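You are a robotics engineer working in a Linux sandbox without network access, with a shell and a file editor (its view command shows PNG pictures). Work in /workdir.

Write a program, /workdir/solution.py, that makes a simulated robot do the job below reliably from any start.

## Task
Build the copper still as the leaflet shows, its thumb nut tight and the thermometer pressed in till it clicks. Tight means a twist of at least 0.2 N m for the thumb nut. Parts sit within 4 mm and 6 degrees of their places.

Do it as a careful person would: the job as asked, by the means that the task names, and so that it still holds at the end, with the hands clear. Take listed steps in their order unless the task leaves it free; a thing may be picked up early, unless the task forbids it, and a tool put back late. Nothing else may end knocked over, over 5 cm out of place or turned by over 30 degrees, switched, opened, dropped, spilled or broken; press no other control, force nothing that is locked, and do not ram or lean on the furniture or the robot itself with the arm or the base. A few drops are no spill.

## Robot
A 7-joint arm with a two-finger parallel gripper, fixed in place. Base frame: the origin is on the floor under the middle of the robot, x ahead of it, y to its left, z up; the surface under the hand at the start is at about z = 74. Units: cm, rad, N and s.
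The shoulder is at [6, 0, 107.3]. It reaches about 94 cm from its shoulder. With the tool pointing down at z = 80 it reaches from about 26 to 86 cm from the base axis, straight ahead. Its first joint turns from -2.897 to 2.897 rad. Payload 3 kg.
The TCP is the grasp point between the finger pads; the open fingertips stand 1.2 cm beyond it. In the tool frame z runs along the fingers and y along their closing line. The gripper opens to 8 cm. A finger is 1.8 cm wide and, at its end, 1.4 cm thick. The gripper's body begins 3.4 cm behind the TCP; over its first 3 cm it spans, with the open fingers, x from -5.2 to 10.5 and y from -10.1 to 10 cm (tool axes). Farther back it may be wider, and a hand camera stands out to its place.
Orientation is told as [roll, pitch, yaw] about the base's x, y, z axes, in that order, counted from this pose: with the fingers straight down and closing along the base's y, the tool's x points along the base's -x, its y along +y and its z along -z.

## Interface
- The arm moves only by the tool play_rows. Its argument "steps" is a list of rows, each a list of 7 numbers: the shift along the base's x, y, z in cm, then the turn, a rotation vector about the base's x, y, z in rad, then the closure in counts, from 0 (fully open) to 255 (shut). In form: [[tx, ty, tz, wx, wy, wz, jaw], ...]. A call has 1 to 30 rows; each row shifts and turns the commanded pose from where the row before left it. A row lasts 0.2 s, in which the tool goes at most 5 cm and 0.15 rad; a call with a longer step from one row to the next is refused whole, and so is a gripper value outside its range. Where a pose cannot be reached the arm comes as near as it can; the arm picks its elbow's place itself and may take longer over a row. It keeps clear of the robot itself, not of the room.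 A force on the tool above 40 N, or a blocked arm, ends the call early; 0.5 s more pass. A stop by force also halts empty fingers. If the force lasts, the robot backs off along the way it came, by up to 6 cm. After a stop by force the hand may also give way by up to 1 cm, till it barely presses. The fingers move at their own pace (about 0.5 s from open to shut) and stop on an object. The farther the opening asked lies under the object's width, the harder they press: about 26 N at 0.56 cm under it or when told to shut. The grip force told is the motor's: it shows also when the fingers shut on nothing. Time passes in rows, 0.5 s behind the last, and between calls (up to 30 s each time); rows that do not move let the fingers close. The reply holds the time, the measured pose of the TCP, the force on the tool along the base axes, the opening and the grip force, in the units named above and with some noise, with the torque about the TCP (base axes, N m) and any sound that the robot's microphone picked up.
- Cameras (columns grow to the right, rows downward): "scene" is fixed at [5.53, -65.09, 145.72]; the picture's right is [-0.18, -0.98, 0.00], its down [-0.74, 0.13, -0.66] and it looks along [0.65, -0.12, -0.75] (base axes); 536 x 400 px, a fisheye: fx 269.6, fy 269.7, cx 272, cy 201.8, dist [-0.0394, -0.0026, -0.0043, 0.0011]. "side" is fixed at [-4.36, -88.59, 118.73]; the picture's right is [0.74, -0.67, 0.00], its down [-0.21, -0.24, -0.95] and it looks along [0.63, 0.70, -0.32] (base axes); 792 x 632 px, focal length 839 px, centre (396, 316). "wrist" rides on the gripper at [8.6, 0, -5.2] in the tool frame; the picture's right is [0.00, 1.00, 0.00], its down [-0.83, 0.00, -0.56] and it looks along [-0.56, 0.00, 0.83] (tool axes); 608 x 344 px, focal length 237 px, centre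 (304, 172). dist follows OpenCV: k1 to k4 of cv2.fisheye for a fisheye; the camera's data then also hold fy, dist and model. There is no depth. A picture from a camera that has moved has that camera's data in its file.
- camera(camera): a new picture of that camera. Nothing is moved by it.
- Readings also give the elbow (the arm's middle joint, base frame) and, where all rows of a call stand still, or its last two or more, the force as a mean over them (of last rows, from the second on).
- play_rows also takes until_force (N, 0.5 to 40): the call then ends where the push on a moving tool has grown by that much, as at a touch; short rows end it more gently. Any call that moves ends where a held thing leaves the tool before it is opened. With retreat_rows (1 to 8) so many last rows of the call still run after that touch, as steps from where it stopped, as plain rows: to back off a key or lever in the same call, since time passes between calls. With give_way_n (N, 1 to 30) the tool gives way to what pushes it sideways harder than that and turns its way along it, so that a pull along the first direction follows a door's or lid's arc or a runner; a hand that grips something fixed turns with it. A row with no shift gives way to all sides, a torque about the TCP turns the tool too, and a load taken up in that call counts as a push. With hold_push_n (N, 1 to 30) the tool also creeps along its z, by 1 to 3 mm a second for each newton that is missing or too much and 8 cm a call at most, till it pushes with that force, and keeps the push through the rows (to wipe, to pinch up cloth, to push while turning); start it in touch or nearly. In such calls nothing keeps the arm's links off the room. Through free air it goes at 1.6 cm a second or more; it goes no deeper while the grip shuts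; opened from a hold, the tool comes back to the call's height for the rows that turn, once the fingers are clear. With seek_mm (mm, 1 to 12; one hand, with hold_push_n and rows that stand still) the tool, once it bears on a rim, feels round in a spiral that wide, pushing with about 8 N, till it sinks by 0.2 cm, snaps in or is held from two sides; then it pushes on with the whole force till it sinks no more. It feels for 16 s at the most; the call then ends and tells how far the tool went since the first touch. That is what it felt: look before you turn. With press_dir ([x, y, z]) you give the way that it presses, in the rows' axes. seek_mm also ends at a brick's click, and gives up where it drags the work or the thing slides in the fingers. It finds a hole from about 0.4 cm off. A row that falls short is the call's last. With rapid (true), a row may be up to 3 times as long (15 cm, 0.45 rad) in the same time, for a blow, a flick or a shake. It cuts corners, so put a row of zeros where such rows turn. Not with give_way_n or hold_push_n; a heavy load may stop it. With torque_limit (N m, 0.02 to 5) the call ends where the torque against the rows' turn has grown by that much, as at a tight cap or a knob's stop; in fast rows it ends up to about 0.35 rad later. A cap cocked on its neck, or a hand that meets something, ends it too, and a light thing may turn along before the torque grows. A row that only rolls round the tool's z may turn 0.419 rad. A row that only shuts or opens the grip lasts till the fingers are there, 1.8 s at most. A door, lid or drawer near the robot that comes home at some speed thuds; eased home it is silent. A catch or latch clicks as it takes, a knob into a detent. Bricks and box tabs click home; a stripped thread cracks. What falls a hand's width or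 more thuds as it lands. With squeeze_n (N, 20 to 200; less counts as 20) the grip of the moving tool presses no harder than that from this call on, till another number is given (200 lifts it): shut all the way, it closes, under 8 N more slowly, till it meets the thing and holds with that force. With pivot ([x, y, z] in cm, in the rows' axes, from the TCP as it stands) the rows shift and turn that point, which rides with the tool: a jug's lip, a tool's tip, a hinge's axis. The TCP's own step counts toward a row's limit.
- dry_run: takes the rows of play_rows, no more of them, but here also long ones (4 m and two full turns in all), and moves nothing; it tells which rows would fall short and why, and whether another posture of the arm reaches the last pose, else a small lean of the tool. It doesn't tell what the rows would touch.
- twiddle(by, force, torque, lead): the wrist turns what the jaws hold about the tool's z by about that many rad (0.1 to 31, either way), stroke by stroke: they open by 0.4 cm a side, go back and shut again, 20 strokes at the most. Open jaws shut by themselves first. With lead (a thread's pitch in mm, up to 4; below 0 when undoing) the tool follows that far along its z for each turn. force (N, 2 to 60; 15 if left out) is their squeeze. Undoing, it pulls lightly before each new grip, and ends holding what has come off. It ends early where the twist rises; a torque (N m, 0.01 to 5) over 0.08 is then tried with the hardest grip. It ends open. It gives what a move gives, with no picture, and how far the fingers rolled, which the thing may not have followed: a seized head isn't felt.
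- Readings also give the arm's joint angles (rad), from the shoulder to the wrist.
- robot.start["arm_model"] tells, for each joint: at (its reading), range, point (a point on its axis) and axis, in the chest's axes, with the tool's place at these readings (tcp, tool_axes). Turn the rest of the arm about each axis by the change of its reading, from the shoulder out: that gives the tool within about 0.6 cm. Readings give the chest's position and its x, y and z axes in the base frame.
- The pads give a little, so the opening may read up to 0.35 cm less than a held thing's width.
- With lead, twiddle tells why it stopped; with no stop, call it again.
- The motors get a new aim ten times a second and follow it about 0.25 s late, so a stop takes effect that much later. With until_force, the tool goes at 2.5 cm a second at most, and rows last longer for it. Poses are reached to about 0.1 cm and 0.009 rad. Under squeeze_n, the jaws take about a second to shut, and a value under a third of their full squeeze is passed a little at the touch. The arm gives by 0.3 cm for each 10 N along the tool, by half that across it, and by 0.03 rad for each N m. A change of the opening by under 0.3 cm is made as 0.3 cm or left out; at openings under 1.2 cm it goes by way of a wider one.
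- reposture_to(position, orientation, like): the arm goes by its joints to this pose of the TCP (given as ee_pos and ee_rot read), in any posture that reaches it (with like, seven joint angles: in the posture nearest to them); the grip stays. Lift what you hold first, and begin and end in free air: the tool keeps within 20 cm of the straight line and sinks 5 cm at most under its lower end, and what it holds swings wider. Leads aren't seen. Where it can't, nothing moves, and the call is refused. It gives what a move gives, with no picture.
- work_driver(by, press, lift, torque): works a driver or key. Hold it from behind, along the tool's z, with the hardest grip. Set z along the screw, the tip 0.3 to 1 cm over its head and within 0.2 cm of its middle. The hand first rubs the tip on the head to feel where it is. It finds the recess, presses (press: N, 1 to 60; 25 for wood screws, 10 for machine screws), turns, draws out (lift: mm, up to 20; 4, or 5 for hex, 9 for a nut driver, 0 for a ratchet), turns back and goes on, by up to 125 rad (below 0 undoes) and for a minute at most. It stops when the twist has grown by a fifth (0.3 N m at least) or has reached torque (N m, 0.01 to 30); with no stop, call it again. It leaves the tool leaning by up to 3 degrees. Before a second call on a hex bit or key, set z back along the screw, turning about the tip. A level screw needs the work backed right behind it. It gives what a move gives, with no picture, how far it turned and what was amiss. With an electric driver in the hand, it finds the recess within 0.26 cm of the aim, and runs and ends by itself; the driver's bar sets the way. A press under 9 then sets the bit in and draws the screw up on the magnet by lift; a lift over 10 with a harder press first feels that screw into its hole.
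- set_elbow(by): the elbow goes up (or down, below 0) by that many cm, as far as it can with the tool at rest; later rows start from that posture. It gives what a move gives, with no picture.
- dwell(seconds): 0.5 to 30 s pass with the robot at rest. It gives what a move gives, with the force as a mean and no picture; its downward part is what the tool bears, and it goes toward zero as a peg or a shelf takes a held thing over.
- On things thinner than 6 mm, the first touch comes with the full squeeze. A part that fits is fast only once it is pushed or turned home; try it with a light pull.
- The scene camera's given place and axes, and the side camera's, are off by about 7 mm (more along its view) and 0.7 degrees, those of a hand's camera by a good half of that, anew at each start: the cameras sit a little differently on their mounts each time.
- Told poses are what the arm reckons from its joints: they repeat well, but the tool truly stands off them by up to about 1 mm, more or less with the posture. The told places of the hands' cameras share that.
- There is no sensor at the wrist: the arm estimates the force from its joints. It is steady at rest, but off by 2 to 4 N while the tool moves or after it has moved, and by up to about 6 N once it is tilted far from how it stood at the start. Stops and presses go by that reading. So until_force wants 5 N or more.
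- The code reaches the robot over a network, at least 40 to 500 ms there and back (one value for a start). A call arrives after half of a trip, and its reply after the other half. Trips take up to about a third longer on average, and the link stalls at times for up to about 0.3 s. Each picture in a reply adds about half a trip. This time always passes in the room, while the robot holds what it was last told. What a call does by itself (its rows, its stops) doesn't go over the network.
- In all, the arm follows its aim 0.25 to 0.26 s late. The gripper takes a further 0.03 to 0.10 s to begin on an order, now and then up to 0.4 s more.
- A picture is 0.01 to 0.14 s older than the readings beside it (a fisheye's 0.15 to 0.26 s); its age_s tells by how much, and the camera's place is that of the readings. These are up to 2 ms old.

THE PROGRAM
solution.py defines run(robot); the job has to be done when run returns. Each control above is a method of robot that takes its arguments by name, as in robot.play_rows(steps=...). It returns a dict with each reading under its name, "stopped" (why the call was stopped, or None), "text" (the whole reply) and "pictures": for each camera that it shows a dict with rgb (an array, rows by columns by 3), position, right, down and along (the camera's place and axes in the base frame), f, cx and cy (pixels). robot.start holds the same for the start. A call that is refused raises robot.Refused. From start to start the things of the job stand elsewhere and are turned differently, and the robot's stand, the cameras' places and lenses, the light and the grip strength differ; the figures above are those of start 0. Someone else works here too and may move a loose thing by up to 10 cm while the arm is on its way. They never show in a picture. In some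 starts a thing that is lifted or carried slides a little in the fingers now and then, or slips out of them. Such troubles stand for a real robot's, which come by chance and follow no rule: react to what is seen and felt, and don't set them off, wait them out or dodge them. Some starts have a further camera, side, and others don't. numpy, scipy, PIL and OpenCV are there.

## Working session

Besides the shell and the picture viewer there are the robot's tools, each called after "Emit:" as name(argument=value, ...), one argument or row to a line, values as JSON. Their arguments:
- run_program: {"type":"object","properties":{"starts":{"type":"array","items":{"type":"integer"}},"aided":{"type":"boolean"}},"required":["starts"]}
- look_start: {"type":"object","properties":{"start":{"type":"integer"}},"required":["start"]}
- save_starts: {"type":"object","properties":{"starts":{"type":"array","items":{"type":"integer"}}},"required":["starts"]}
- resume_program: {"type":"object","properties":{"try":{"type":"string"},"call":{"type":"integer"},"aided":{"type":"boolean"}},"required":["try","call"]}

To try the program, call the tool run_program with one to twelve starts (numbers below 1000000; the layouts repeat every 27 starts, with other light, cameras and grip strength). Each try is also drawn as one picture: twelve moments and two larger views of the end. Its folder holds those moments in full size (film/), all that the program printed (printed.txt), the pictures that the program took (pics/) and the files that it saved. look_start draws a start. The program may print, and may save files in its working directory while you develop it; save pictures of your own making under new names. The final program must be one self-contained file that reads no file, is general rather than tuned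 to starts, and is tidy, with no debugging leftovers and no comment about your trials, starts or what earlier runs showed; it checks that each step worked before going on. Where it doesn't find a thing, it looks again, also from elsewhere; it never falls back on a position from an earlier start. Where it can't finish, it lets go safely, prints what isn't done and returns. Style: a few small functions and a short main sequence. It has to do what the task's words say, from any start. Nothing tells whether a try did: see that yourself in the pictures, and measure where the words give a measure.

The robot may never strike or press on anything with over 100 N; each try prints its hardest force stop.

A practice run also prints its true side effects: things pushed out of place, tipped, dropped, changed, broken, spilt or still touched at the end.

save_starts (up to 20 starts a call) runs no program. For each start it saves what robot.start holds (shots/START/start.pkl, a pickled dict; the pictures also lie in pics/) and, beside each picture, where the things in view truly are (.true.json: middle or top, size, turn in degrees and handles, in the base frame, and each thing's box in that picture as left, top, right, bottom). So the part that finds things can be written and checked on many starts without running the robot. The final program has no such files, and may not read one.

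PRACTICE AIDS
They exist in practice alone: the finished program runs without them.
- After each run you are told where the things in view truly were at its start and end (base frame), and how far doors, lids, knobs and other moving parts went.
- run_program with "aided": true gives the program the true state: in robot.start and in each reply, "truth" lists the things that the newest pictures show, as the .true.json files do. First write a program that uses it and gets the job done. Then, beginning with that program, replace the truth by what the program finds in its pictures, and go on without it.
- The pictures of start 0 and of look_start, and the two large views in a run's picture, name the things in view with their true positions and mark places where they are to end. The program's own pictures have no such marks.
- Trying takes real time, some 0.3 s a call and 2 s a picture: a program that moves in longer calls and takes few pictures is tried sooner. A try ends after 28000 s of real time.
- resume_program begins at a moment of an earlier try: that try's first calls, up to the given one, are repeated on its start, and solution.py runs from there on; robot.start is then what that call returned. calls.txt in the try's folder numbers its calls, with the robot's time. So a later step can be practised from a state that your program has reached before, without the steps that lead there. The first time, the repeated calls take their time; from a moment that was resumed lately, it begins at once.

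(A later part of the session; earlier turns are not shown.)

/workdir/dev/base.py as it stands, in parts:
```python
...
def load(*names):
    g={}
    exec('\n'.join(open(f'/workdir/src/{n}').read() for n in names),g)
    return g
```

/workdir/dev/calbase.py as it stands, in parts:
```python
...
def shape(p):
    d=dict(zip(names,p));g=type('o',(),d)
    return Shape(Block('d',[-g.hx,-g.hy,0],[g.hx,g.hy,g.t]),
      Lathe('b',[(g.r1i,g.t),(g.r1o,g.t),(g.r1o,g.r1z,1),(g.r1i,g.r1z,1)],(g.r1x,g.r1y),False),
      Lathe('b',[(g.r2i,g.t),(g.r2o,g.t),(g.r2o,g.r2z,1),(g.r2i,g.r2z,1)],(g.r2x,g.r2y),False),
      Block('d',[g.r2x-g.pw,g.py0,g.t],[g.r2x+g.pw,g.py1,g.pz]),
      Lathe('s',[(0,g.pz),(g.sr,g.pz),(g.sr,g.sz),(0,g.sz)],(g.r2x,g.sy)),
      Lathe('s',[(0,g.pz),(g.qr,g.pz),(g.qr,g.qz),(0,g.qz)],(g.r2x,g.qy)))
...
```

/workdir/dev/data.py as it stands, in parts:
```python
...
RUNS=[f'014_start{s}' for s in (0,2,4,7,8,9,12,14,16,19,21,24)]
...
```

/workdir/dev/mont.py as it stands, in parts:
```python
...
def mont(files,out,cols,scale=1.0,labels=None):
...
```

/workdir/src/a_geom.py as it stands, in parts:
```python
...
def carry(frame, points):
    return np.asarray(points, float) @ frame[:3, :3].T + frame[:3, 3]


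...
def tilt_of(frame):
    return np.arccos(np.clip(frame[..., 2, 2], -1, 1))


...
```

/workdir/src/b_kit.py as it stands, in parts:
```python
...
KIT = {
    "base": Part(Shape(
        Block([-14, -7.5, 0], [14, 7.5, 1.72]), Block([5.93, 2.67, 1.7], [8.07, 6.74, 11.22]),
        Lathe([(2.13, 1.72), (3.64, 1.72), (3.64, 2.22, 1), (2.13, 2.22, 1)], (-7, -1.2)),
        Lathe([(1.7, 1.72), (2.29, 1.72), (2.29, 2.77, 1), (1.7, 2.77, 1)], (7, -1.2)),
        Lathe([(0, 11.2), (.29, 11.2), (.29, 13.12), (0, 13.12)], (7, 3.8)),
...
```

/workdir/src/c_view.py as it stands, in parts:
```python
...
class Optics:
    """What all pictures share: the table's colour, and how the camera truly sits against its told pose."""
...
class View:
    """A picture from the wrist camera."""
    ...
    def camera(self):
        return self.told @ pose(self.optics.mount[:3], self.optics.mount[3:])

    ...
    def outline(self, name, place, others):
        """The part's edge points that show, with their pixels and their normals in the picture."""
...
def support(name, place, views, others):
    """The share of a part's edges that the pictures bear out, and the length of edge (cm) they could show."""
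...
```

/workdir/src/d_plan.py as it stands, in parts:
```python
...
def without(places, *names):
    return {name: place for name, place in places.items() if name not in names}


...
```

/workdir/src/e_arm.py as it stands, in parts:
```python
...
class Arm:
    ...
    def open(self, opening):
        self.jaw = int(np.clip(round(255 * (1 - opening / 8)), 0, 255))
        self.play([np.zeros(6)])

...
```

```bash
cd /workdir && cut -c1-210 runs/016_start13/trace.txt | head -190
```

```text
   8    8s   3c base [52.22  5.36 74.  ] err [ 0.72  0.36 -0.04] tilt 0/0 yaw -90/-90.0
  45   70s  10c cal [-0.02 -0.31 -0.1   0.32 -0.7  -0.47] err [-0.07  0.09 -0.04] tilt 0/0 yaw -90/-90.0
  45   70s  15c search board 0.54 [ 59.55 -24.07  74.01] 1
  45   70s  17c search leaflet 0.78 [77.68 43.34 73.85] 60
  45   70s  19c search pot 0.92 [62.99 33.56 74.01] 0
  45   70s  21c search jacket 0.82 [ 43.05 -34.65  74.02] 0
  45   70s  24c search stove 0.75 [71.69  7.27 74.02] 0
  45   70s  25c search column 0.86 [35.12 19.51 74.02] 0
  45   70s  28c search coil 0.73 [ 42.31 -22.29  74.01] 0
  45   70s  30c search head 0.80 [66.15 47.11 74.01] 0
  45   70s  40c search bracket 0.87 [ 56.32 -30.23  75.97] 1
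  45   70s  45c search neck 0.80 [ 79.78 -10.36  74.05] 0
  45   70s  47c search bottle 0.75 [ 39.16 -13.58  74.  ] 0
  45   70s  49c search basket 0.81 [50.41 49.71 74.01] 0
  45   70s  50c search seal 0.91 [35.75 28.71 74.02] 0
  45   70s  52c search burner 0.73 [59.68 23.44 74.  ] 0
  45   70s  53c search thermometer 0.93 [ 53.5  -29.82  73.91] 1
  45   70s  54c search nut 0.82 [ 69.   -41.58  74.01] 0
  45   70s  57c MOVE burner -> burner seat
  48  105s  57c straighten
  54  114s  57c refine burner 0.82 [-0.07 -0.    0.  ] err [-0.1   0.13  0.16] tilt 0/0
  58  118s  58c grasp burner [0.   0.   2.05] lean 0 [ 0.41 58.5  76.05  0.9   0.    0.  ] dq [-0.3   0.02  0.29 -0.01 -0.27  0.02  0.18]
  65  126s  58c hand burner 0.63 [-0.    0.02 -0.03] 0.0 err [0.   0.04 0.18] tilt 0/0 w 3.84
  72  134s  59c hand burner 0.65 [ 0.01  0.04 -0.02] 0.0 err [-0.04  0.1   0.28] tilt 0/1 w 3.84
  72  134s  59c   slid False err [0.02 0.09 0.23] tilt 0/1
  76  140s  59c   down True [-0.02 -0.05  0.01] [-0.9, 1.4, 0.7]
  87  159s  60c close burner 0.71 3 (array([50.12, 11.99, 75.96]), 0) err [-0.09 -0.01  0.32] tilt 0/0 seat [-0.11 -0.1   0.16]
  87  159s  61c MOVE stove -> stove seat
  94  172s  62c refine stove 0.85 [0.02 0.06 0.  ] err [-0.09  0.12  0.02] tilt 0/0
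  98  176s  62c grasp stove [0.  3.8 4.6] lean 0 [ 0.17 65.65 78.62  0.09  0.    0.  ] dq [ 0.02  0.   -0.02  0.    0.02  0.   -0.01]
 105  184s  63c hand stove 0.76 [0.02 0.06 0.02] 0.0 err [ 0.01  0.02 -0.01] tilt 0/0 w 0.95
 112  193s  64c hand stove 0.84 [ 0.05  0.03 -0.03] 0.0 err [-0.11  0.05  0.04] tilt 0/0 w 0.95
 112  193s  64c   slid False err [-0.02 -0.03  0.02] tilt 0/0
 116  204s  64c   down True [0.02 0.   0.03] [-0.6, -0.5, 1.8]
 127  220s  66c close stove 0.70 3 (array([50.17, 12.14, 75.88]), 0) err [-0.04  0.05  0.08] tilt 0/0 seat [-0.06  0.04  0.08]
 127  220s  66c MOVE pot -> pot seat
 134  232s  67c refine pot 0.91 [-0.1   0.03  0.  ] err [-0.11  0.09  0.06] tilt 0/0
 138  236s  67c grasp pot [0.  0.  7.5] lean 0 [ 0.53 66.06 81.51 -0.01  0.    0.  ] dq [ 0.15  0.01 -0.16 -0.    0.13  0.01 -0.08]
 145  244s  68c hand pot 0.85 [ 0.02  0.04 -0.05] 0.0 err [-0.12  0.01  0.01] tilt 0/0 w 5.63
 152  253s  69c hand pot 0.87 [ 0.04  0.04 -0.03] 0.0 err [-0.07  0.12  0.03] tilt 0/1 w 5.63
 152  253s  69c   slid False err [ 0.01  0.05 -0.05] tilt 0/1
 156  260s  69c   down True [-0.04 -0.06  0.03] [-0.7, 0.5, -0.1]
 167  276s  71c close pot 0.92 3 (array([50.09, 12.19, 80.2 ]), 0) err [-0.11  0.09  0.05] tilt 0/0 seat [-0.07  0.04  0.  ]
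 167  276s  71c MOVE seal -> seal seat
 174  288s  72c refine seal 0.88 [-0.05 -0.04  0.  ] err [-0.11  0.07  0.02] tilt 0/0
 178  292s  72c grasp seal [0.   2.3  1.75] lean 0 [ 0.82 40.7  75.77  0.22  0.    0.  ] dq [ 0.01  0.   -0.01 -0.    0.01  0.   -0.  ]
 185  300s  73c hand seal 0.66 [-0.3   0.02  0.29] 0.0 err [ 0.23  0.23 -0.28] tilt 0/0 w 1.12
 192  309s  74c hand seal 0.68 [ 0.02 -0.01 -0.04] 0.0 err [ 0.21 -0.05 -0.21] tilt 0/1 w 1.12
 192  309s  74c   slid False err [-0.07 -0.06  0.04] tilt 0/1
 196  316s  74c   down True [0.05 0.01 0.08] [0.1, 0.0, 2.8]
 207  332s  75c close seal 0.82 3 (array([50.07, 12.34, 86.97]), 0) err [-0.13  0.04  0.07] tilt 0/0 seat [-0.02  0.15  0.07]
 207  332s  76c MOVE column -> column seat
 214  343s  76c refine column 0.93 [ 0.05 -0.03  0.  ] err [-0.03  0.08  0.02] tilt 0/0
 218  347s  76c grasp column [0.  0.  5.6] lean 0 [ 0.59 35.08 79.62 -0.59  0.    0.  ] dq [-0.15 -0.    0.17  0.    0.04  0.   -0.03]
 225  356s  77c hand column 0.89 [ 0.02  0.03 -0.06] 0.0 err [-0.06  0.11  0.08] tilt 0/1 w 5.38
 232  364s  78c hand column 0.89 [ 0.01 -0.01 -0.01] 0.0 err [-0.05  0.16  0.06] tilt 0/1 w 5.38
 232  364s  78c   slid False err [-0.02  0.15 -0.02] tilt 0/1
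 236  372s  78c   down True [ 0.04 -0.03  0.03] [-0.6, 0.5, 2.3]
 247  388s  79c close column 0.81 3 (array([50.03, 12.26, 87.28]), 0) err [-0.07  0.06  0.18] tilt 0/0 seat [-0.05 -0.07  0.18]
 247  388s  80c MOVE basket -> basket seat
 254  399s  80c refine basket 0.81 [-0.03 -0.02  0.  ] err [-0.12  0.09  0.01] tilt 0/0
 258  403s  81c grasp basket [0. 0. 6.] lean 0 [ 0.84 66.63 80.01 -0.06  0.    0.  ] dq [ 0.07  0.   -0.07 -0.    0.06  0.   -0.04]
 265  411s  81c hand basket 0.82 [0.   0.05 0.  ] 0.0 err [-0.11  0.08  0.01] tilt 0/0 w 1.26
 272  422s  82c hand basket 0.82 [-0.03  0.03 -0.  ] 0.0 err [ 0.03  0.07 -0.05] tilt 0/0 w 1.26
 272  422s  82c   slid False err [ 0.02 -0.02 -0.05] tilt 0/0
 277  435s  82c   down True [ 0.03  0.01 -0.02] [0.9, -1.0, 1.7]
 288  451s  84c close basket 0.67 3 (array([49.97, 12.33, 88.63]), 0) err [-0.13  0.02 -0.07] tilt 0/0 seat [-0.06  0.07 -0.07]
 288  451s  84c MOVE head -> head seat
 295  462s  85c refine head 0.86 [-0.13  0.03  0.  ] err [-0.08  0.14  0.01] tilt 0/0
 299  466s  85c grasp head [0.  0.  7.2] lean 0 [ 0.67 76.32 81.21  0.12  0.    0.  ] dq [ 0.34  0.09 -0.56 -0.02  0.52  0.07 -0.22]
 306  474s  86c hand head 0.81 [ 0.02  0.05 -0.02] 0.0 err [-0.06  0.09  0.03] tilt 0/0 w 2.1
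 313  485s  87c hand head 0.82 [-0.    0.03 -0.03] 0.0 err [-0.08  0.13  0.05] tilt 0/0 w 2.1
 313  485s  87c   slid False err [-0.04  0.05 -0.  ] tilt 0/0
 317  495s  87c   down True [-0.01 -0.03 -0.  ] [0.1, 0.4, 3.0]
 323  503s  87c straighten
 330  514s  88c close head 0.80 3 (array([49.87, 12.3 , 92.2 ]), 0) err [-0.13  0.1   0.3 ] tilt 0/0 seat [-0.16  0.04  0.3 ]
 330  514s  89c MOVE bottle -> bottle seat
 338  533s  91c refine bottle 0.83 [ 0.13 -0.01  0.  ] err [0.08 0.02 0.05] tilt 0/0
 345  545s  92c refine bottle 0.85 [-0.18 -0.03  0.  ] err [-0.1  -0.02  0.05] tilt 0/0
 345  545s  92c LOSE bracket review
 352  558s  93c refine bottle 0.85 [0.18 0.06 0.  ] err [0.08 0.04 0.05] tilt 0/0
 357  569s  94c grasp bottle [0.  0.  7.7] lean 16 [-0.39 35.94 81.7   1.43 -0.    0.28] dq [ 0.13  0.   -0.15 -0.01 -0.13  0.01  0.08]
 364  577s  95c hand bottle 0.72 [0.   0.04 0.  ] 0.0 err [ 0.12  0.13 -0.05] tilt 0/0 w 1.74
 372  590s  96c hand bottle 0.75 [-0.02  0.    0.  ] 0.0 err [-0.05 -0.03  0.  ] tilt 0/1 w 1.74
 372  590s  96c   slid False err [-0.07  0.01  0.01] tilt 0/1
 376  598s  96c   down True [ 0.06 -0.06 -0.05] [-1.3, 0.7, 2.1]
 387  617s  98c close bottle 0.68 3 (array([50.22, -1.86, 75.92]), 1) err [-0.03  0.    0.16] tilt 1/0 seat [-0.01  0.05  0.12]
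 397  640s 105c search bracket 0.87 [ 56.35 -30.22  75.97] 1
 409  680s 108c close bracket 0.90 3 (array([ 56.36, -30.24,  76.08]), 0) err [-0.04  0.06  0.08] tilt 0/0 yaw -98/-98.0 seat [  3.37 -28.34  -9.22]
 409  680s 110c MOVE bracket -> bracket seat
 416  694s 113c refine bracket 0.97 [0.01 0.06 0.  ] err [-0.03  0.11  0.08] tilt 0/0 yaw -98/-98.0
 420  700s 115c grasp bracket [0.   1.4  1.05] lean 16 [-0.53 60.01 77.13  0.39  0.01  0.28] dq [ 0.35  0.05 -0.41 -0.    0.29  0.01 -0.18]
 427  708s 116c hand bracket 0.97 [0.   0.08 0.05] 0.0 err [-0.05  0.06  0.04] tilt 0/0 yaw -98/-98.0 w 4.73
 434  718s 117c hand bracket 0.96 [-0.03  0.01  0.02] 0.0 err [0.01 0.13 0.05] tilt 0/0 yaw -90/-90.0 w 4.73
 434  718s 117c   slid False err [0.01 0.04 0.12] tilt 0/0 yaw -90/-90.0
 438  726s 117c   down True [ 0.04 -0.02  0.07] [0.2, -1.0, 1.7]
 449  742s 119c close bracket 0.86 3 (array([52.97, -1.82, 85.3 ]), 0) err [-0.03  0.08  0.  ] tilt 0/1 yaw -90/-90.0 seat [-0.02  0.09  0.  ]
 449  742s 119c LOSE thermometer review
 460  771s 123c search thermometer 0.77 [ 55.16 -21.86  76.23] 1
 471  804s 125c close thermometer 0.83 3 (array([ 55.14, -21.95,  76.13]), 2) err [-0.06  0.09 -0.07] tilt 2/0 seat [-20.29  -6.11  -2.12]
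 471  804s 126c MOVE nut -> nut seat
 478  816s 127c refine nut 0.92 [ 0.13 -0.    0.  ] err [0.03 0.11 0.01] tilt 0/0
 482  821s 127c grasp nut [0.   0.   2.05] lean 0 [-0.58 75.6  76.06  0.32  0.    0.  ] dq [ 0.33  0.08 -0.5  -0.02  0.51  0.06 -0.23]
 489  828s 127c hand nut 0.75 [-0.02  0.02 -0.01] 0.0 err [0.07 0.08 0.03] tilt 0/1 w 2.6
 496  839s 128c hand nut 0.78 [-0.58  0.03  0.31] 0.0 err [ 0.56 -0.22 -0.27] tilt 0/0 w 2.6
 496  839s 128c   slid True err [ 0.54 -0.23 -0.28] tilt 0/0
 501  844s 129c hand nut 0.77 [0.05 0.01 0.06] 0.0 err [ 0.47 -0.22 -0.3 ] tilt 0/0 w 2.6
 501  844s 129c   slid False err [ 0.48 -0.27 -0.25] tilt 0/0
 505  850s 129c   down True [-0.   -0.05  0.84] [-0.1, 0.0, 2.6]
 511  858s 129c straighten
 518  870s 130c close nut 0.32 3 (array([54.71, -1.73, 86.64]), 8) err [ 0.39 -0.13  0.03] tilt 8/49 seat [-0.53  0.18  0.54]
 518  870s 130c LOSE nut inspect
 528  894s 134c search nut 0.51 [ 57.47 -16.56  76.78] 120
 538  923s 136c close nut 0.50 3 (array([ 57.16, -16.13,  77.08]), 120) err [  2.52 -15.07 -10.72] tilt 120/49 seat [  1.92 -14.22  -9.02]
 553  948s 137c straighten
 559  957s 139c search nut 0.46 [ 61.22 -30.06  76.49] 105
 569  982s 141c close nut 0.40 3 (array([ 60.8 , -29.73,  76.65]), 94) err [  5.82 -28.01 -10.81] tilt 94/49 seat [  5.57 -27.83  -9.45]
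 588 1013s 144c search nut 0.43 [ 59.9  -28.89  75.45] 45
 598 1036s 146c close nut 0.40 3 (array([ 59.88, -29.53,  75.57]), 56) err [  6.33 -28.07 -11.38] tilt 56/49 seat [  4.65 -27.62 -10.53]
 598 1036s 146c TROUBLE the nut was not found
 601 1040s 146c recovered
 606 1051s 147c straighten
 612 1060s 148c search nut 0.56 [ 57.51 -16.6   76.75] 120
 622 1088s 151c close nut 0.49 3 (array([ 57.23, -16.18,  77.05]), 120) err [  2.59 -15.11 -10.75] tilt 120/49 seat [  1.99 -14.27  -9.05]
 641 1119s 154c search nut 0.49 [47.76 -1.9  76.67] 60
 651 1141s 156c close nut 0.48 3 (array([47.22, -2.  , 76.49]), 70) err [ -6.25  -0.56 -10.63] tilt 70/49 seat [-8.02 -0.1  -9.61]
 669 1167s 159c search nut 0.44 [47.31 -2.36 76.67] 60
 679 1190s 161c close nut 0.47 3 (array([48.1 , -1.95, 76.2 ]), 60) err [ -5.41  -0.41 -10.8 ] tilt 60/49 seat [-7.13 -0.05 -9.9 ]
 679 1190s 161c TROUBLE the nut was not found
 682 1195s 161c recovered
 692 1217s 164c search nut 0.46 [ 57.49 -16.5   76.77] 120
 702 1246s 166c close nut 0.42 3 (array([ 57.19, -16.23,  76.5 ]), 115) err [  2.58 -15.22 -11.24] tilt 115/49 seat [  1.95 -14.32  -9.6 ]
 717 1271s 167c straighten
 723 1279s 169c search nut 0.40 [ 59.34 -29.12  75.54] 62
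 733 1304s 171c close nut 0.38 3 (array([ 60.01, -28.93,  75.4 ]), 63) err [  6.51 -27.48 -11.64] tilt 63/49 seat [  4.78 -27.03 -10.7 ]
 752 1336s 175c search nut 0.47 [47.33 -1.93 76.67] 60
 762 1359s 177c close nut 0.43 3 (array([48.11, -2.55, 76.28]), 53) err [ -5.47  -0.77 -10.63] tilt 53/49 seat [-7.12 -0.64 -9.82]
 762 1359s 177c TROUBLE the nut was not found
 765 1364s 177c recovered
 770 1375s 177c straighten
 776 1384s 179c search nut 0.49 [ 57.81 -16.73  76.97] 135
 786 1412s 181c close nut 0.47 3 (array([ 57.04, -16.07,  77.14]), 123) err [  2.51 -15.05 -10.7 ] tilt 123/49 seat [  1.8  -14.16  -8.96]
 805 1443s 185c search nut 0.48 [47.75 -1.86 76.67] 60
 814 1460s 186c close nut 0.55 3 (array([47.95, -2.03, 76.27]), 51) err [ -5.63  -0.35 -10.53] tilt 51/47 seat [-7.29 -0.12 -9.83]
 814 1460s 195c MOVE nut -> None None
 814 1460s 195c TROUBLE the nut cannot be reached
 817 1474s 195c recovered
 817 1474s 203c MOVE nut -> None None
 817 1474s 203c TROUBLE the nut cannot be reached
 820 1486s 203c recovered
 820 1486s 212c MOVE nut -> None None
 820 1486s 212c TROUBLE the nut cannot be reached
 823 1498s 212c recovered
 823 1498s 220c MOVE nut -> None None
 823 1498s 220c TROUBLE the nut cannot be reached
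 826 1510s 220c recovered
 826 1510s 228c MOVE nut -> None None
 826 1510s 228c TROUBLE the nut cannot be reached
 829 1521s 228c recovered
 829 1521s 235c MOVE nut -> None None
 829 1521s 235c TROUBLE the nut cannot be reached
 832 1533s 235c recovered
 832 1533s 243c MOVE nut -> None None
 832 1533s 243c TROUBLE the nut cannot be reached
 835 1544s 243c recovered
 835 1544s 251c MOVE nut -> None None
 835 1544s 251c TROUBLE the nut cannot be reached
 838 1554s 251c recovered
 838 1554s 258c MOVE nut -> None None
 838 1554s 258c TROUBLE the nut cannot be reached
 841 1564s 258c recovered
 843 1570s 258c straighten
 843 1570s 258c END ['nut', 'jacket', 'coil', 'neck', 'thermometer']
```

```bash
cd /workdir && cut -c1-210 runs/016_start4/trace.txt | head -60
```

```text
   8    9s   2c base [56.45  0.   74.  ] err [-0.05  0.   -0.04] tilt 0/0 yaw -90/-90.0
  45   69s  10c cal [ 0.24  0.32  0.22  0.09 -0.61 -0.06] err [ 0.08  0.04 -0.04] tilt 0/0 yaw -90/-90.0
  45   69s  15c search board 0.66 [ 75.06 -25.8   74.07] 1
  45   69s  17c search leaflet 0.80 [83.49 43.17 73.85] 60
  45   69s  20c search pot 0.94 [73.02 14.6  74.01] 0
  45   69s  21c search jacket 0.93 [ 47.18 -22.71  74.02] 0
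  45   69s  23c search stove 0.84 [63.64 30.46 74.02] 0
  45   69s  25c search column 0.86 [77.23 31.59 74.02] 0
  45   69s  28c search coil 0.82 [ 53.8  -37.84  74.01] 0
  45   69s  30c search head 0.86 [56.14 43.91 74.01] 0
  45   69s  40c search bracket 0.91 [ 71.9  -31.92  76.02] 1
  45   69s  46c search neck 0.85 [77.57 -5.   74.05] 0
  45   69s  47c search bottle 0.91 [ 54.32 -21.82  74.  ] 0
  45   69s  50c search basket 0.86 [67.81 49.29 74.01] 0
  45   69s  51c search seal 0.95 [40.92 10.89 74.02] 0
  45   69s  53c search burner 0.75 [36.06 20.36 74.  ] 0
  45   69s  54c search thermometer 0.89 [ 69.09 -31.52  73.98] 1
  45   69s  56c search nut 0.90 [ 62.15 -30.79  74.01] 0
  45   69s  58c MOVE burner -> burner seat
  52  108s  59c refine burner 0.88 [ 0.05 -0.    0.  ] err [0.12 0.16 0.16] tilt 0/0
  52  108s  59c LOSE base review
  56  112s  59c grasp burner [0.   0.   2.05] lean 0 [ 0.59 36.35 76.05 -0.07  0.    0.  ] dq [-0.71  0.02  0.64 -0.   -0.25  0.01  0.18]
  63  119s  59c hand burner 0.77 [ 0.01  0.03 -0.03] 0.0 err [0.13 0.12 0.19] tilt 0/0 w 3.84
  70  129s  60c hand burner 0.81 [ 0.04  0.02 -0.01] 0.0 err [0.11 0.04 0.27] tilt 0/0 w 3.84
  70  129s  60c   slid False err [0.17 0.01 0.23] tilt 0/0
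  74  135s  60c   down True [-0.01 -0.02  0.03] [-1.3, 0.5, 0.5]
  85  150s  61c close burner 0.79 3 (array([55.23,  7.03, 76.08]), 2) err [-0.04  0.03  0.43] tilt 2/0 False
  85  150s  61c Traceback (most recent call last):
  File "solution.py", line 1533, in run
    try: _run(_Spy(robot))
         ~~~~^^^^^^^^^^^^^
  File "solution.py", line 1460, in run
    build(bench)
    ~~~~~^^^^^^^
  File "solution.py", line 1443, in build
    while undone(bench):
          ~~~~~~^^^^^^^
  File "solution.py", line 1428, in undone
    if not seated(name, bench.places) or name in SECURING and name not in bench.secured]
           ~~~~~~^^^^^^^^^^^^^^^^^^^^
  File "solution.py", line 1122, in seated
    error = inverse(seat_of(name, places)) @ places[name]
                    ~~~~~~~^^^^^^^^^^^^^^
  File "solution.py", line 904, in seat_of
    part, yaw = KIT[name], yaw_of(places["base"])
                                  ~~~~~~^^^^^^^^
KeyError: 'base'
```

```bash
cd /workdir && ls runs/016_start13/pics | sed -n 1,400p | grep png | tr '\n' ' ' | cut -c1-1500; echo; cat dev/data.py dev/mont.py dev/truth.py dev/base.py; head -c 600 runs/016_start13/calls.txt
```

```text
000_scene.png 000_side.png 000_wrist.png 004_wrist.png 009_wrist.png 013_wrist.png 016_wrist.png 020_wrist.png 023_wrist.png 027_wrist.png 031_wrist.png 035_wrist.png 039_wrist.png 043_wrist.png 047_wrist.png 052_wrist.png 056_wrist.png 067_wrist.png 080_wrist.png 088_wrist.png 097_wrist.png 101_wrist.png 106_wrist.png 114_wrist.png 126_wrist.png 134_wrist.png 143_wrist.png 146_wrist.png 151_wrist.png 159_wrist.png 171_wrist.png 178_wrist.png 187_wrist.png 190_wrist.png 195_wrist.png 203_wrist.png 214_wrist.png 222_wrist.png 230_wrist.png 234_wrist.png 238_wrist.png 246_wrist.png 257_wrist.png 265_wrist.png 273_wrist.png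 276_wrist.png 281_wrist.png 288_wrist.png 300_wrist.png 307_wrist.png 317_wrist.png 320_wrist.png 324_wrist.png 332_wrist.png 343_wrist.png 351_wrist.png 359_wrist.png 364_wrist.png 369_wrist.png 377_wrist.png 385_wrist.png 392_wrist.png 405_wrist.png 413_wrist.png 421_wrist.png 425_wrist.png 429_wrist.png 433_wrist.png 436_wrist.png 440_wrist.png 445_wrist.png 448_wrist.png 453_wrist.png 460_wrist.png 471_wrist.png 479_wrist.png 487_wrist.png 490_wrist.png 494_wrist.png 499_wrist.png 502_wrist.png 506_wrist.png 510_wrist.png 513_wrist.png 518_wrist.png 525_wrist.png 536_wrist.png 543_wrist.png 548_wrist.png 557_wrist.png 562_wrist.png 566_wrist.png 570_wrist.png 573_wrist.png 577_wrist.png 581_wrist.png 584_wrist.png 587_wrist.png 591_wrist.png 594_wrist.png 597_wrist.png 601_wrist.png 606_wrist.png 609_wrist.png 612_wrist.png 615_wrist.png 619_wrist.png 624

from base import *
import time
globals().update(load('a_geom.py','b_kit.py','c_view.py','d_plan.py','../dev/truth.py'))
np.set_printoptions(precision=2,suppress=True,linewidth=200)
def dataset(run):
    L=pickle.load(open(f'runs/{run}/log.pkl','rb'))[0]
    O=Optics(np.median([np.percentile(l['cam']['rgb'].reshape(-1,3),70,axis=0) for l in L if l['tag'][0] in('first','survey')][:1],0),np.zeros(6))
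    V=[]
    for l in L:
        v=View(l['cam'],l['tool'],l['w'],O);v.l=l;v.tag=l['tag'];V.append(v)
    T={};[T.update(l['truth']) for l in L if l['tag'][0] in('first','survey','cal')]
    P=tplaces(T.values());P.pop('leaflet',0)
    if 'still leaflet' in T:
        t=T['still leaflet'];P['leaflet']=pose([*t['centre'][:2],74],np.radians(t['yaw'])*UP)@pose([0,-9.65,0.15],(np.radians(60),0,0))
    return V,P,O
def draw(v,items,others={},size=450,Z=0,col=(0,255,0)):
    px=np.vstack([v.outline(n,F,without(others,n))[1] for n,F in items.items()])
    if len(px)==0: return np.zeros((10,10,3),np.uint8)
    c=(px.min(0)+px.max(0))/2
    Z=Z or size/((px.max(0)-px.min(0)).max()+24)
    M=np.array([[-Z,0,size/2+Z*c[0]],[0,-Z,size/2+Z*c[1]]])
    g=(255*(np.clip(v.image,0,255)/255.)**0.8).astype(np.uint8)
    im=cv2.warpAffine(np.ascontiguousarray(g[:,:,::-1]),M,(size,size),flags=cv2.INTER_CUBIC)
    for p in px@M[:,:2].T+M[:,2]: cv2.circle(im,(int(p[0]*16),int(p[1]*16)),16,col,-1,cv2.LINE_AA,4)
    return im
RUNS=[f'014_start{s}' for s in (0,2,4,7,8,9,12,14,16,19,21,24)]
MS=np.diag([.7,.7,.7,.01,.01,.01])
def calibrated(run):
    import os
    V,P,O=dataset(run);fn=f'/tmp/cal_{run}.pkl'
    if os.path.exists(fn): O.mount,F=pickle.load(open(fn,'rb')); return V,P,O,F
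    cal=[v for v in V if v.tag[0] in('cal','survey')]
    F=shifted(P['base'],[.4,-.5,0])
    F=fit('base',F,cal,{},LEVEL,np.geomspace(2.5,.15,24),MS)
    pickle.dump((O.mount,F),open(fn,'wb'))
    return V,P,O,F
import sys,cv2,numpy as np
def mont(files,out,cols,scale=1.0,labels=None):
    ims=[cv2.imread(f) if isinstance(f,str) else f for f in files]
    ims=[cv2.resize(i,None,fx=scale,fy=scale,interpolation=cv2.INTER_CUBIC if scale>1 else cv2.INTER_AREA) for i in ims]
    h=max(i.shape[0] for i in ims);w=max(i.shape[1] for i in ims)
    rows=(len(ims)+cols-1)//cols
    M=np.zeros((rows*h,cols*w,3),np.uint8)
    for k,i in enumerate(ims):
        i=i.copy()
        l=labels[k] if labels else (files[k][-34:] if isinstance(files[k],str) else str(k))
        cv2.putText(i,l,(3,12),0,0.45,(0,255,255),1)
        M[k//cols*h:k//cols*h+i.shape[0],k%cols*w:k%cols*w+i.shape[1]]=i
    cv2.imwrite(out,M)
if __name__=='__main__':
    mont(sys.argv[4:],sys.argv[1],int(sys.argv[2]),float(sys.argv[3]))
NAMES={'still base':'base','parts board':'board','spirit burner':'burner','stove ring':'stove','boiler pot':'pot','seal ring':'seal','herb column':'column','lavender basket':'basket','onion head':'head','receiver bottle':'bottle','cooler bracket':'bracket','thumb nut':'nut','cooler jacket':'jacket','cooling coil':'coil','swan neck':'neck','thermometer':'thermometer'}
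def tpose(t):
    return pose([*t['centre'][:2],t['foot_top_z'][0]],[0,0,np.radians(t['yaw'])])
def tplaces(T):
    P={NAMES[t['name']]:tpose(t) for t in T if t['name'] in NAMES}
    if 'base' in P: P['leaflet']=P['base']@pose([-42.5,27,0.3],[np.radians(60),0,0])
    return P
import sys,pickle,glob
sys.path.insert(0,'/workdir/dev')
from mont import mont
def load(*names):
    g={}
    exec('\n'.join(open(f'/workdir/src/{n}').read() for n in names),g)
    return g
1 1.4 s play_rows
2 2.5 s reposture_to
3 3.4 s play_rows
4 3.5 s camera
5 5.6 s play_rows
6 7.6 s reposture_to
7 8.5 s play_rows
8 8.6 s camera
9 11.6 s play_rows
10 12.5 s play_rows
11 12.6 s camera
12 15.3 s play_rows
13 16.3 s play_rows
14 16.4 s camera
15 19.1 s play_rows
16 20.0 s play_rows
17 20.1 s camera
18 23.0 s play_rows
19 23.9 s play_rows
20 24.0 s camera
21 27.3 s play_rows
22 28.2 s play_rows
23 28.4 s camera
24 31.6 s play_rows
25 32.5 s play_rows
26 32.6 s camera
27 36.8 s play_rows
28 37.7 s play_rows
29 37.9 s camera
30 42.5 s play_rows
31 43.4 s play_rows
32 43.6 s camera
3
```

```bash
cd /workdir && cat > dev/logs.py <<'EOF'
from base import *
import time,os
globals().update(load('a_geom.py','b_kit.py','c_view.py','d_plan.py','../dev/truth.py'))
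from PIL import Image
np.set_printoptions(precision=2,suppress=True,linewidth=200)
def looks(run):
    L=pickle.load(open(f'runs/{run}/log.pkl','rb'))
    F=sorted(glob.glob(f'runs/{run}/pics/*_wrist.png'),key=lambda f:int(os.path.basename(f).split('_')[0]))[1:]
    if len(F)!=len(L): print('count',run,len(F),len(L))
    for l,f in zip(L,F): l['file']=f
    return L
def view(l):
    t=l['told']
    pic=dict(rgb=np.array(Image.open(l['file']).convert('RGB')),right=t[:3,0],down=t[:3,1],along=t[:3,2],position=t[:3,3],f=l['f'],cx=l['c'][0]+.5,cy=l['c'][1]+.5)
    v=View(pic,l['tool'],l['w'],Optics(l['white'],l['mount']));v.l=l
    return v
def at(L,call): return view(min(L,key=lambda l:abs(l['call']-call)))
def draw(v,items,others={},size=450,Z=0,col=(0,255,0),dots=True):
    px=np.vstack([v.outline(n,F,without(others,n))[1] for n,F in items.items()])
    if len(px)==0: return np.zeros((10,10,3),np.uint8)
    c=(px.min(0)+px.max(0))/2
    Z=Z or size/((px.max(0)-px.min(0)).max()+40)
    M=np.array([[-Z,0,size/2+Z*c[0]],[0,-Z,size/2+Z*c[1]]])
    g=(255*(np.clip(v.image,0,255)/255.)**0.8).astype(np.uint8)
    im=cv2.warpAffine(np.ascontiguousarray(g[:,:,::-1]),M,(size,size),flags=cv2.INTER_CUBIC)
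    if dots:
        for p in px@M[:,:2].T+M[:,2]: cv2.circle(im,(int(p[0]*16),int(p[1]*16)),20,col,-1,cv2.LINE_AA,4)
    return im
EOF
cat > /tmp/a.py <<'EOF'
import sys;sys.path.insert(0,'/workdir/dev')
from logs import *
L=looks('016_start13')
ims=[]
for c,n in ((489,'nut'),(496,'nut'),(501,'nut'),(185,'seal'),(192,'seal')):
    v=at(L,c);l=v.l
    ld=l['load'][1] if l['load'] else min(L,key=lambda l:abs(l['call']-c-7))['load'][1]
    ims.append(draw(v,{n:v.tool@ld},size=400))
    print(c,l['by'],l['truth'][n])
mont(ims,'/tmp/m.png',3)
EOF
export OMP_NUM_THREADS=1 OPENBLAS_NUM_THREADS=1; python /tmp/a.py
```

```text
489 ['take', 'transfer'] {'name': 'thumb nut', 'centre': [69.1, -41.6, 74.8], 'size': [2.7, 2.7, 1.6], 'yaw': 166.0, 'tilt': 1, 'foot_top_z': [74.0, 75.6]}
496 ['has_slid', 'hover'] {'name': 'thumb nut', 'centre': [55.2, -2.0, 90.0], 'size': [2.7, 2.7, 1.6], 'yaw': 156.0, 'tilt': 0, 'foot_top_z': [89.2, 90.8]}
501 ['has_slid', 'hover'] {'name': 'thumb nut', 'centre': [54.7, -1.6, 90.2], 'size': [2.7, 2.7, 1.6], 'yaw': 156.0, 'tilt': 0, 'foot_top_z': [89.4, 91.0]}
185 ['take', 'transfer'] {'name': 'seal ring', 'centre': [35.6, 28.7, 74.7], 'size': [5.7, 5.7, 1.4], 'yaw': 8.0, 'tilt': 0, 'foot_top_z': [74.0, 75.4]}
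192 ['has_slid', 'hover'] {'name': 'seal ring', 'centre': [50.2, 12.3, 90.3], 'size': [5.7, 5.7, 1.4], 'yaw': -52.0, 'tilt': 1, 'foot_top_z': [89.6, 91.1]}
```

View /tmp/m.png

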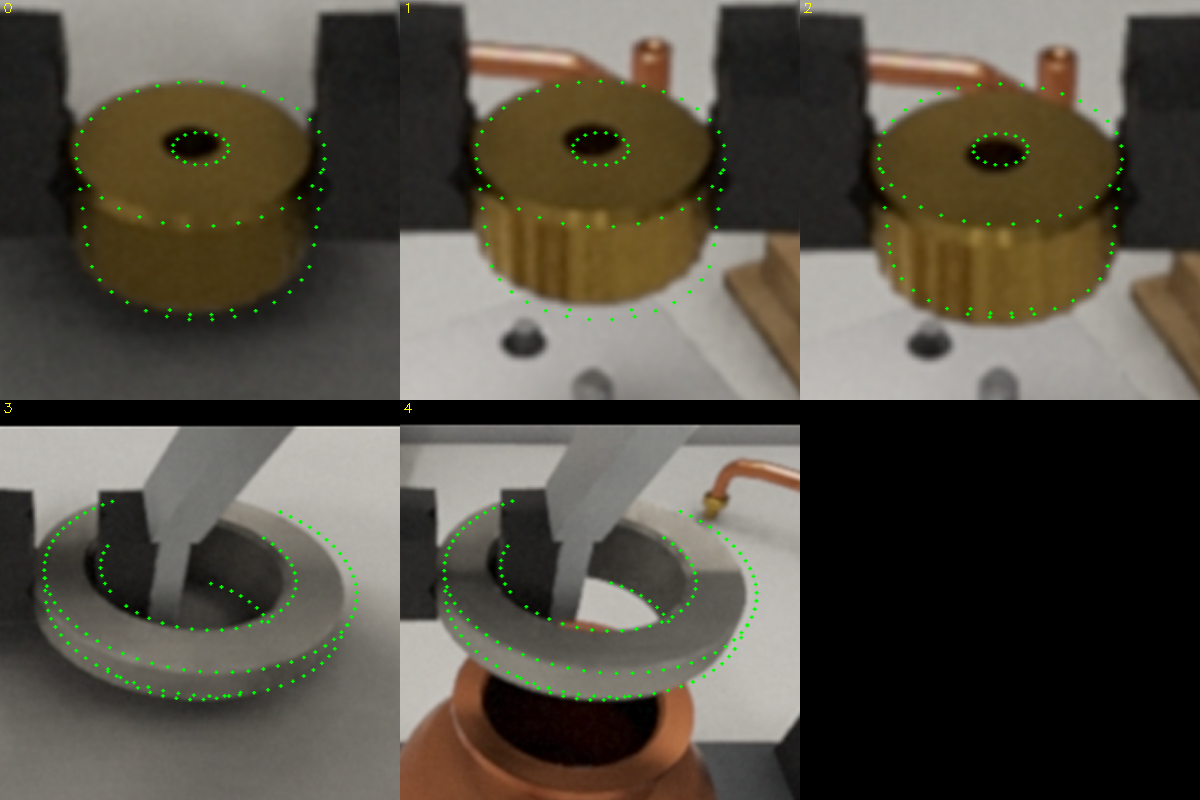

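```bash
cd /workdir && cat dev/handchk.py; sed -n 1,40p dev/x3.py | cut -c1-220; ls runs
```

```text
from rect import *
import os
R0=np.diag([-1.,1,-1])
M=[]
for s in (0,1,2,6,11,13,20,23):
    L,T=pickle.load(open(f'runs/006_start{s}/log.pkl','rb'))
    m=[]
    for l in L[-7:-1]:
        tool=pose(l['pos'],Rotation.from_euler('xyz',l['rot']).as_matrix()@R0)
        X=inverse(tool)@View(l['cam']).told
        m.append(np.r_[X[:3,3],rotvec(X[:3,:3]@MOUNT[:3,:3].T)*100])
    print(s,np.mean(m,0),np.std(m,0))
c=[]
for s in os.listdir('shots'):
    d=pickle.load(open(f'shots/{s}/start.pkl','rb'));v=View(d['pictures']['side'])
    tool=pose(d['ee_pos'],Rotation.from_euler('xyz',d['ee_rot']).as_matrix()@R0)
    e=carry(inverse(tool),v.told[:3,3]);px=v.project(carry(tool,[[0,0,2],[0,0,-25]]))
    if (px>0).all() and (px<[790,630]).all(): c.append((unit(e),v.f/np.linalg.norm(e),v,tool,s))
a=max(c,key=lambda k:abs(k[0][1])**4*k[1]);b=max(c,key=lambda k:abs(k[0][0])**4*k[1]);b2=sorted(c,key=lambda k:abs(k[0][1])**8*k[1])[-2]
print(a[0],a[4],b[0],b[4],b2[0])
mont([rect(a[2],a[3],[0,0,0],[1,0,0],[0,0,-1],(-12,18),(-3,32),19.9),rect(b2[2],b2[3],[0,0,0],[1,0,0],[0,0,-1],(-12,18),(-3,32),19.9),rect(b[2],b[3],[0,0,0],[0,1,0],[0,0,-1],(-15,15),(-3,32),19.9)],'dev/v/m.png',3)
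def main(A,P):
    survey(A)
    P.clear();P.update(tplaces(TR.values()))
    for n in ['burner']*4+['column','basket','head','pot','burner','bottle','coil','column','basket','head','pot']:
        tidy(A)
        for k in range(3):
            c,G,a,b=plan(n,P[n],P)
            if G is None: break
            A.open(opening_for(n))
            go(A,shifted(a@G,(max(KIT[n].shape.bounds[1,2]+3-G[2,3],0)+1.2)*UP),P)
            T=shot(A,('above',n))
            moved=[m for m in T if m in P and m in STEPS and np.linalg.norm(tpose(T[m])[:3,3]-P[m][:3,3])>0.3]
            for m in moved: P[m]=tpose(T[m])
            if n not in moved: break
        if G is None or T[n]['tilt']>5: continue
        ok=A.move(a@G,1.0);A.settle(a@G)
        A.open(0); A.play([np.zeros(6)])
        L=inverse(A.tool)@a; w=A.width; t0=A.reply['clock'];home=A.tool.copy();out=[]
        r=polar(home);far=from_polar(r[0]-0.3,min(r[1],60),100,*r[3:])
        for leg,goal in enumerate([shifted(home,1*UP),shifted(home,2.5*UP),shifted(home,5*UP),shifted(home,9*UP),shifted(home,15*UP),far,shifted(home,15*UP),shifted(home,2*UP)]):
            ok=A.move(goal,2.5)
            if not ok or A.width<w-0.3:
                t=A.reply['clock']-t0;A.play([np.zeros(6)]*8);print(n,'DROP leg',leg,'t %.1f'%t,'h %.1f'%(A.tool[2,3]-home[2,3]),whereis(A,n),a[:2,3]);ok=False;P[n]=tpose(TR[n]);break
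            if leg in(1,4,7):
                T=shot(A,('held',n),load=L);e=(np.array(T[n]['centre'])-carry(A.tool@L,KIT[n].shape.middle))@A.tool[:3,:3]
                if np.abs(e).max()>0.2 or T[n]['tilt']>2: out.append((leg,e.round(1).tolist(),T[n]['tilt']))
        if ok:
            print(n,'ok',out)
            A.move(shifted(home,-0.2*UP),0.2,until_force=6);A.open(opening_for(n));A.move(shifted(A.tool,6*UP))
003_start0
004_start0
005_start0
006_start0
006_start1
006_start11
006_start13
006_start2
006_start20
006_start23
006_start6
007_start13
008_start13
009_start13
010_start13
011_start13
012_start13
013_start13
014_start0
014_start12
014_start14
014_start16
014_start19
014_start2
014_start21
014_start24
014_start4
014_start7
014_start8
014_start9
015_start0
015_start14
015_start19
015_start9
016_start13
016_start4
```

```bash
cd /workdir && for s in 0 9 14 19; do echo == $s; cut -c1-200 runs/015_start$s/printed.txt; done; python - <<'EOF'
import sys;sys.path.insert(0,'/workdir/dev')
from data import *
for run in RUNS:
    L=pickle.load(open(f'runs/{run}/log.pkl','rb'))[0]
    for l in L:
        if 'load' in l and l['load'] is not None and len(l['tag'])>1 and l['tag'][1] in l['truth']:
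            n=l['tag'][1];t=l['truth'][n]
            e=(np.array(t['centre'])-carry(l['tool']@l['load'],KIT[n].shape.middle))@l['tool'][:3,:3]
            if np.abs(e).max()>0.25 and np.abs(e).max()<3: print(run,l['tag'],e,t['tilt'],'lean %.0f'%np.degrees(np.pi-tilt_of(l['tool'])))
EOF
```

```text
== 0
burner ok [(4, [-0.1, 0.0, 0.4], 0), (7, [-0.0, -0.0, 0.4], 0)]
burner ok []
burner ok []
burner DROP leg 2 t 3.4 h 2.9 ([71.5, 34.9, 75.7], [74.0, 77.3], -161.0, 0) [69.8 34. ]
column ok []
basket ok []
head DROP leg 6 t 12.1 h 15.6 ([73.3, -19.2, 77.9], [74.0, 81.8], 92.0, 0) [ 79.3 -12.1]
pot ok []
burner ok [(7, [0.1, 0.0, 0.4], 0)]
bottle ok []
coil ok []
column ok []
basket ok []
head ok []
pot ok []
== 9
burner ok []
  repose [-0.225, 0.04, 0.915, 2.92, -0.141, 0.194, 0.098]
burner ok []
burner ok []
burner ok []
column ok []
basket ok []
head ok []
pot ok []
burner DROP leg 4 t 6.1 h 15.0 ([30.3, 21.9, 75.7], [74.0, 77.3], 108.0, 0) [31.  22.4]
bottle ok []
coil ok []
column ok []
basket DROP leg 5 t 7.1 h 15.1 ([35.9, 49.8, 76.2], [73.7, 78.7], 150.0, 90) [54.7 44.6]
head ok []
pot ok []
== 14
burner ok []
  repose [0.021, 0.618, 0.834, 2.206, -0.798, 0.656, 0.543]
burner ok []
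burner ok []
burner ok [(1, [-0.3, -0.0, 0.0], 0), (4, [-0.3, -0.1, 0.0], 0), (7, [-0.3, 0.0, 0.5], 0)]
column ok []
basket ok []
  [call 208 play_rows stopped: stopped in row 1: the force on the tool passed its limit at 40 N (the readings are from after the stop); the commanded pose is now the measured one ]
head ok []
pot DROP leg 1 t 2.3 h 2.5 ([74.4, 16.8, 77.8], [74.0, 81.5], -171.0, 0) [74.4 16.7]
burner ok [(1, [-0.3, -0.1, -0.1], 0), (4, [-0.3, -0.0, -0.0], 0), (7, [-0.3, -0.0, 0.0], 0)]
bottle ok []
coil ok []
column ok []
basket ok []
  [call 382 play_rows stopped: stopped in row 1: the force on the tool passed its limit at 40 N (the readings are from after the stop); the commanded pose is now the measured one ]
head ok []
pot DROP leg 4 t 5.4 h 13.6 ([73.9, 15.3, 77.8], [74.0, 81.5], 157.0, 0) [74.4 16.8]
== 19
burner ok []
burner ok []
burner DROP leg 4 t 4.5 h 14.9 ([59.9, 36.3, 75.7], [74.0, 77.3], 34.0, 0) [59.  34.9]
burner ok []
column ok []
  repose [-0.363, 0.225, 0.932, 2.569, -0.403, 0.466, 0.288]
basket ok [(7, [-0.0, -0.1, 0.6], 0)]
head ok []
pot ok []
burner ok []
bottle ok []
coil ok []
column ok []
basket ok []
head ok []
pot ok []
014_start8 ('grasp', 'bracket') [ 0.01 -0.3  -0.  ] 0 lean 8
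014_start8 ('hover', 'bracket') [ 0.   -0.27  0.11] 0 lean 8
014_start16 ('grasp', 'bracket') [-0.09 -0.3  -0.04] 0 lean 16
014_start16 ('hover', 'bracket') [ 0.01 -0.32 -0.01] 0 lean 15
014_start24 ('hover', 'burner') [0.06 0.1  0.26] 0 lean 24
```

```bash
cd /workdir && cat > /tmp/a.py <<'EOF'
import sys;sys.path.insert(0,'/workdir/dev')
from logs import *
ims=[]
for run in ('016_start13','016_start4'):
  L=looks(run)
  for l in L:
    if l['call']>520 or l['by'][0] not in('line_up','inspect','look_closely'): continue
    v=view(l);P=l['places']
    for n,F in without(P,'leaflet').items():
        sh=KIT[n].shape
        d=np.linalg.norm(carry(F,sh.middle)-v.camera[:3,3])
        if d>42: continue
        s,ln=support(n,F,[v],without(P,n))
        if s<0.36 and ln>3*sh.radius+4:
            print(run,l['call'],l['by'],n,'%.2f %.0f d %.0f'%(s,ln,d))
            if len(ims)<12: ims.append(draw(v,{n:F},P,size=300))
mont(ims,'/tmp/m.png',4)
EOF
export OMP_NUM_THREADS=1 OPENBLAS_NUM_THREADS=1; python /tmp/a.py
```

```text
016_start13 345 ['line_up', 'take'] bracket 0.29 24 d 30
016_start13 442 ['inspect', 'let_go'] thermometer 0.15 14 d 38
016_start13 509 ['inspect', 'let_go'] nut 0.17 19 d 18
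016_start13 514 ['look_closely', 'inspect'] nut 0.05 18 d 19Traceback (most recent call last):
  File "/tmp/a.py", line 5, in <module>
    L=looks(run)
  File "/workdir/dev/logs.py", line 7, in looks
    L=pickle.load(open(f'runs/{run}/log.pkl','rb'))
                  ~~~~^^^^^^^^^^^^^^^^^^^^^^^^^^^^
FileNotFoundError: [Errno 2] No such file or directory: 'runs/016_start4/log.pkl'
```

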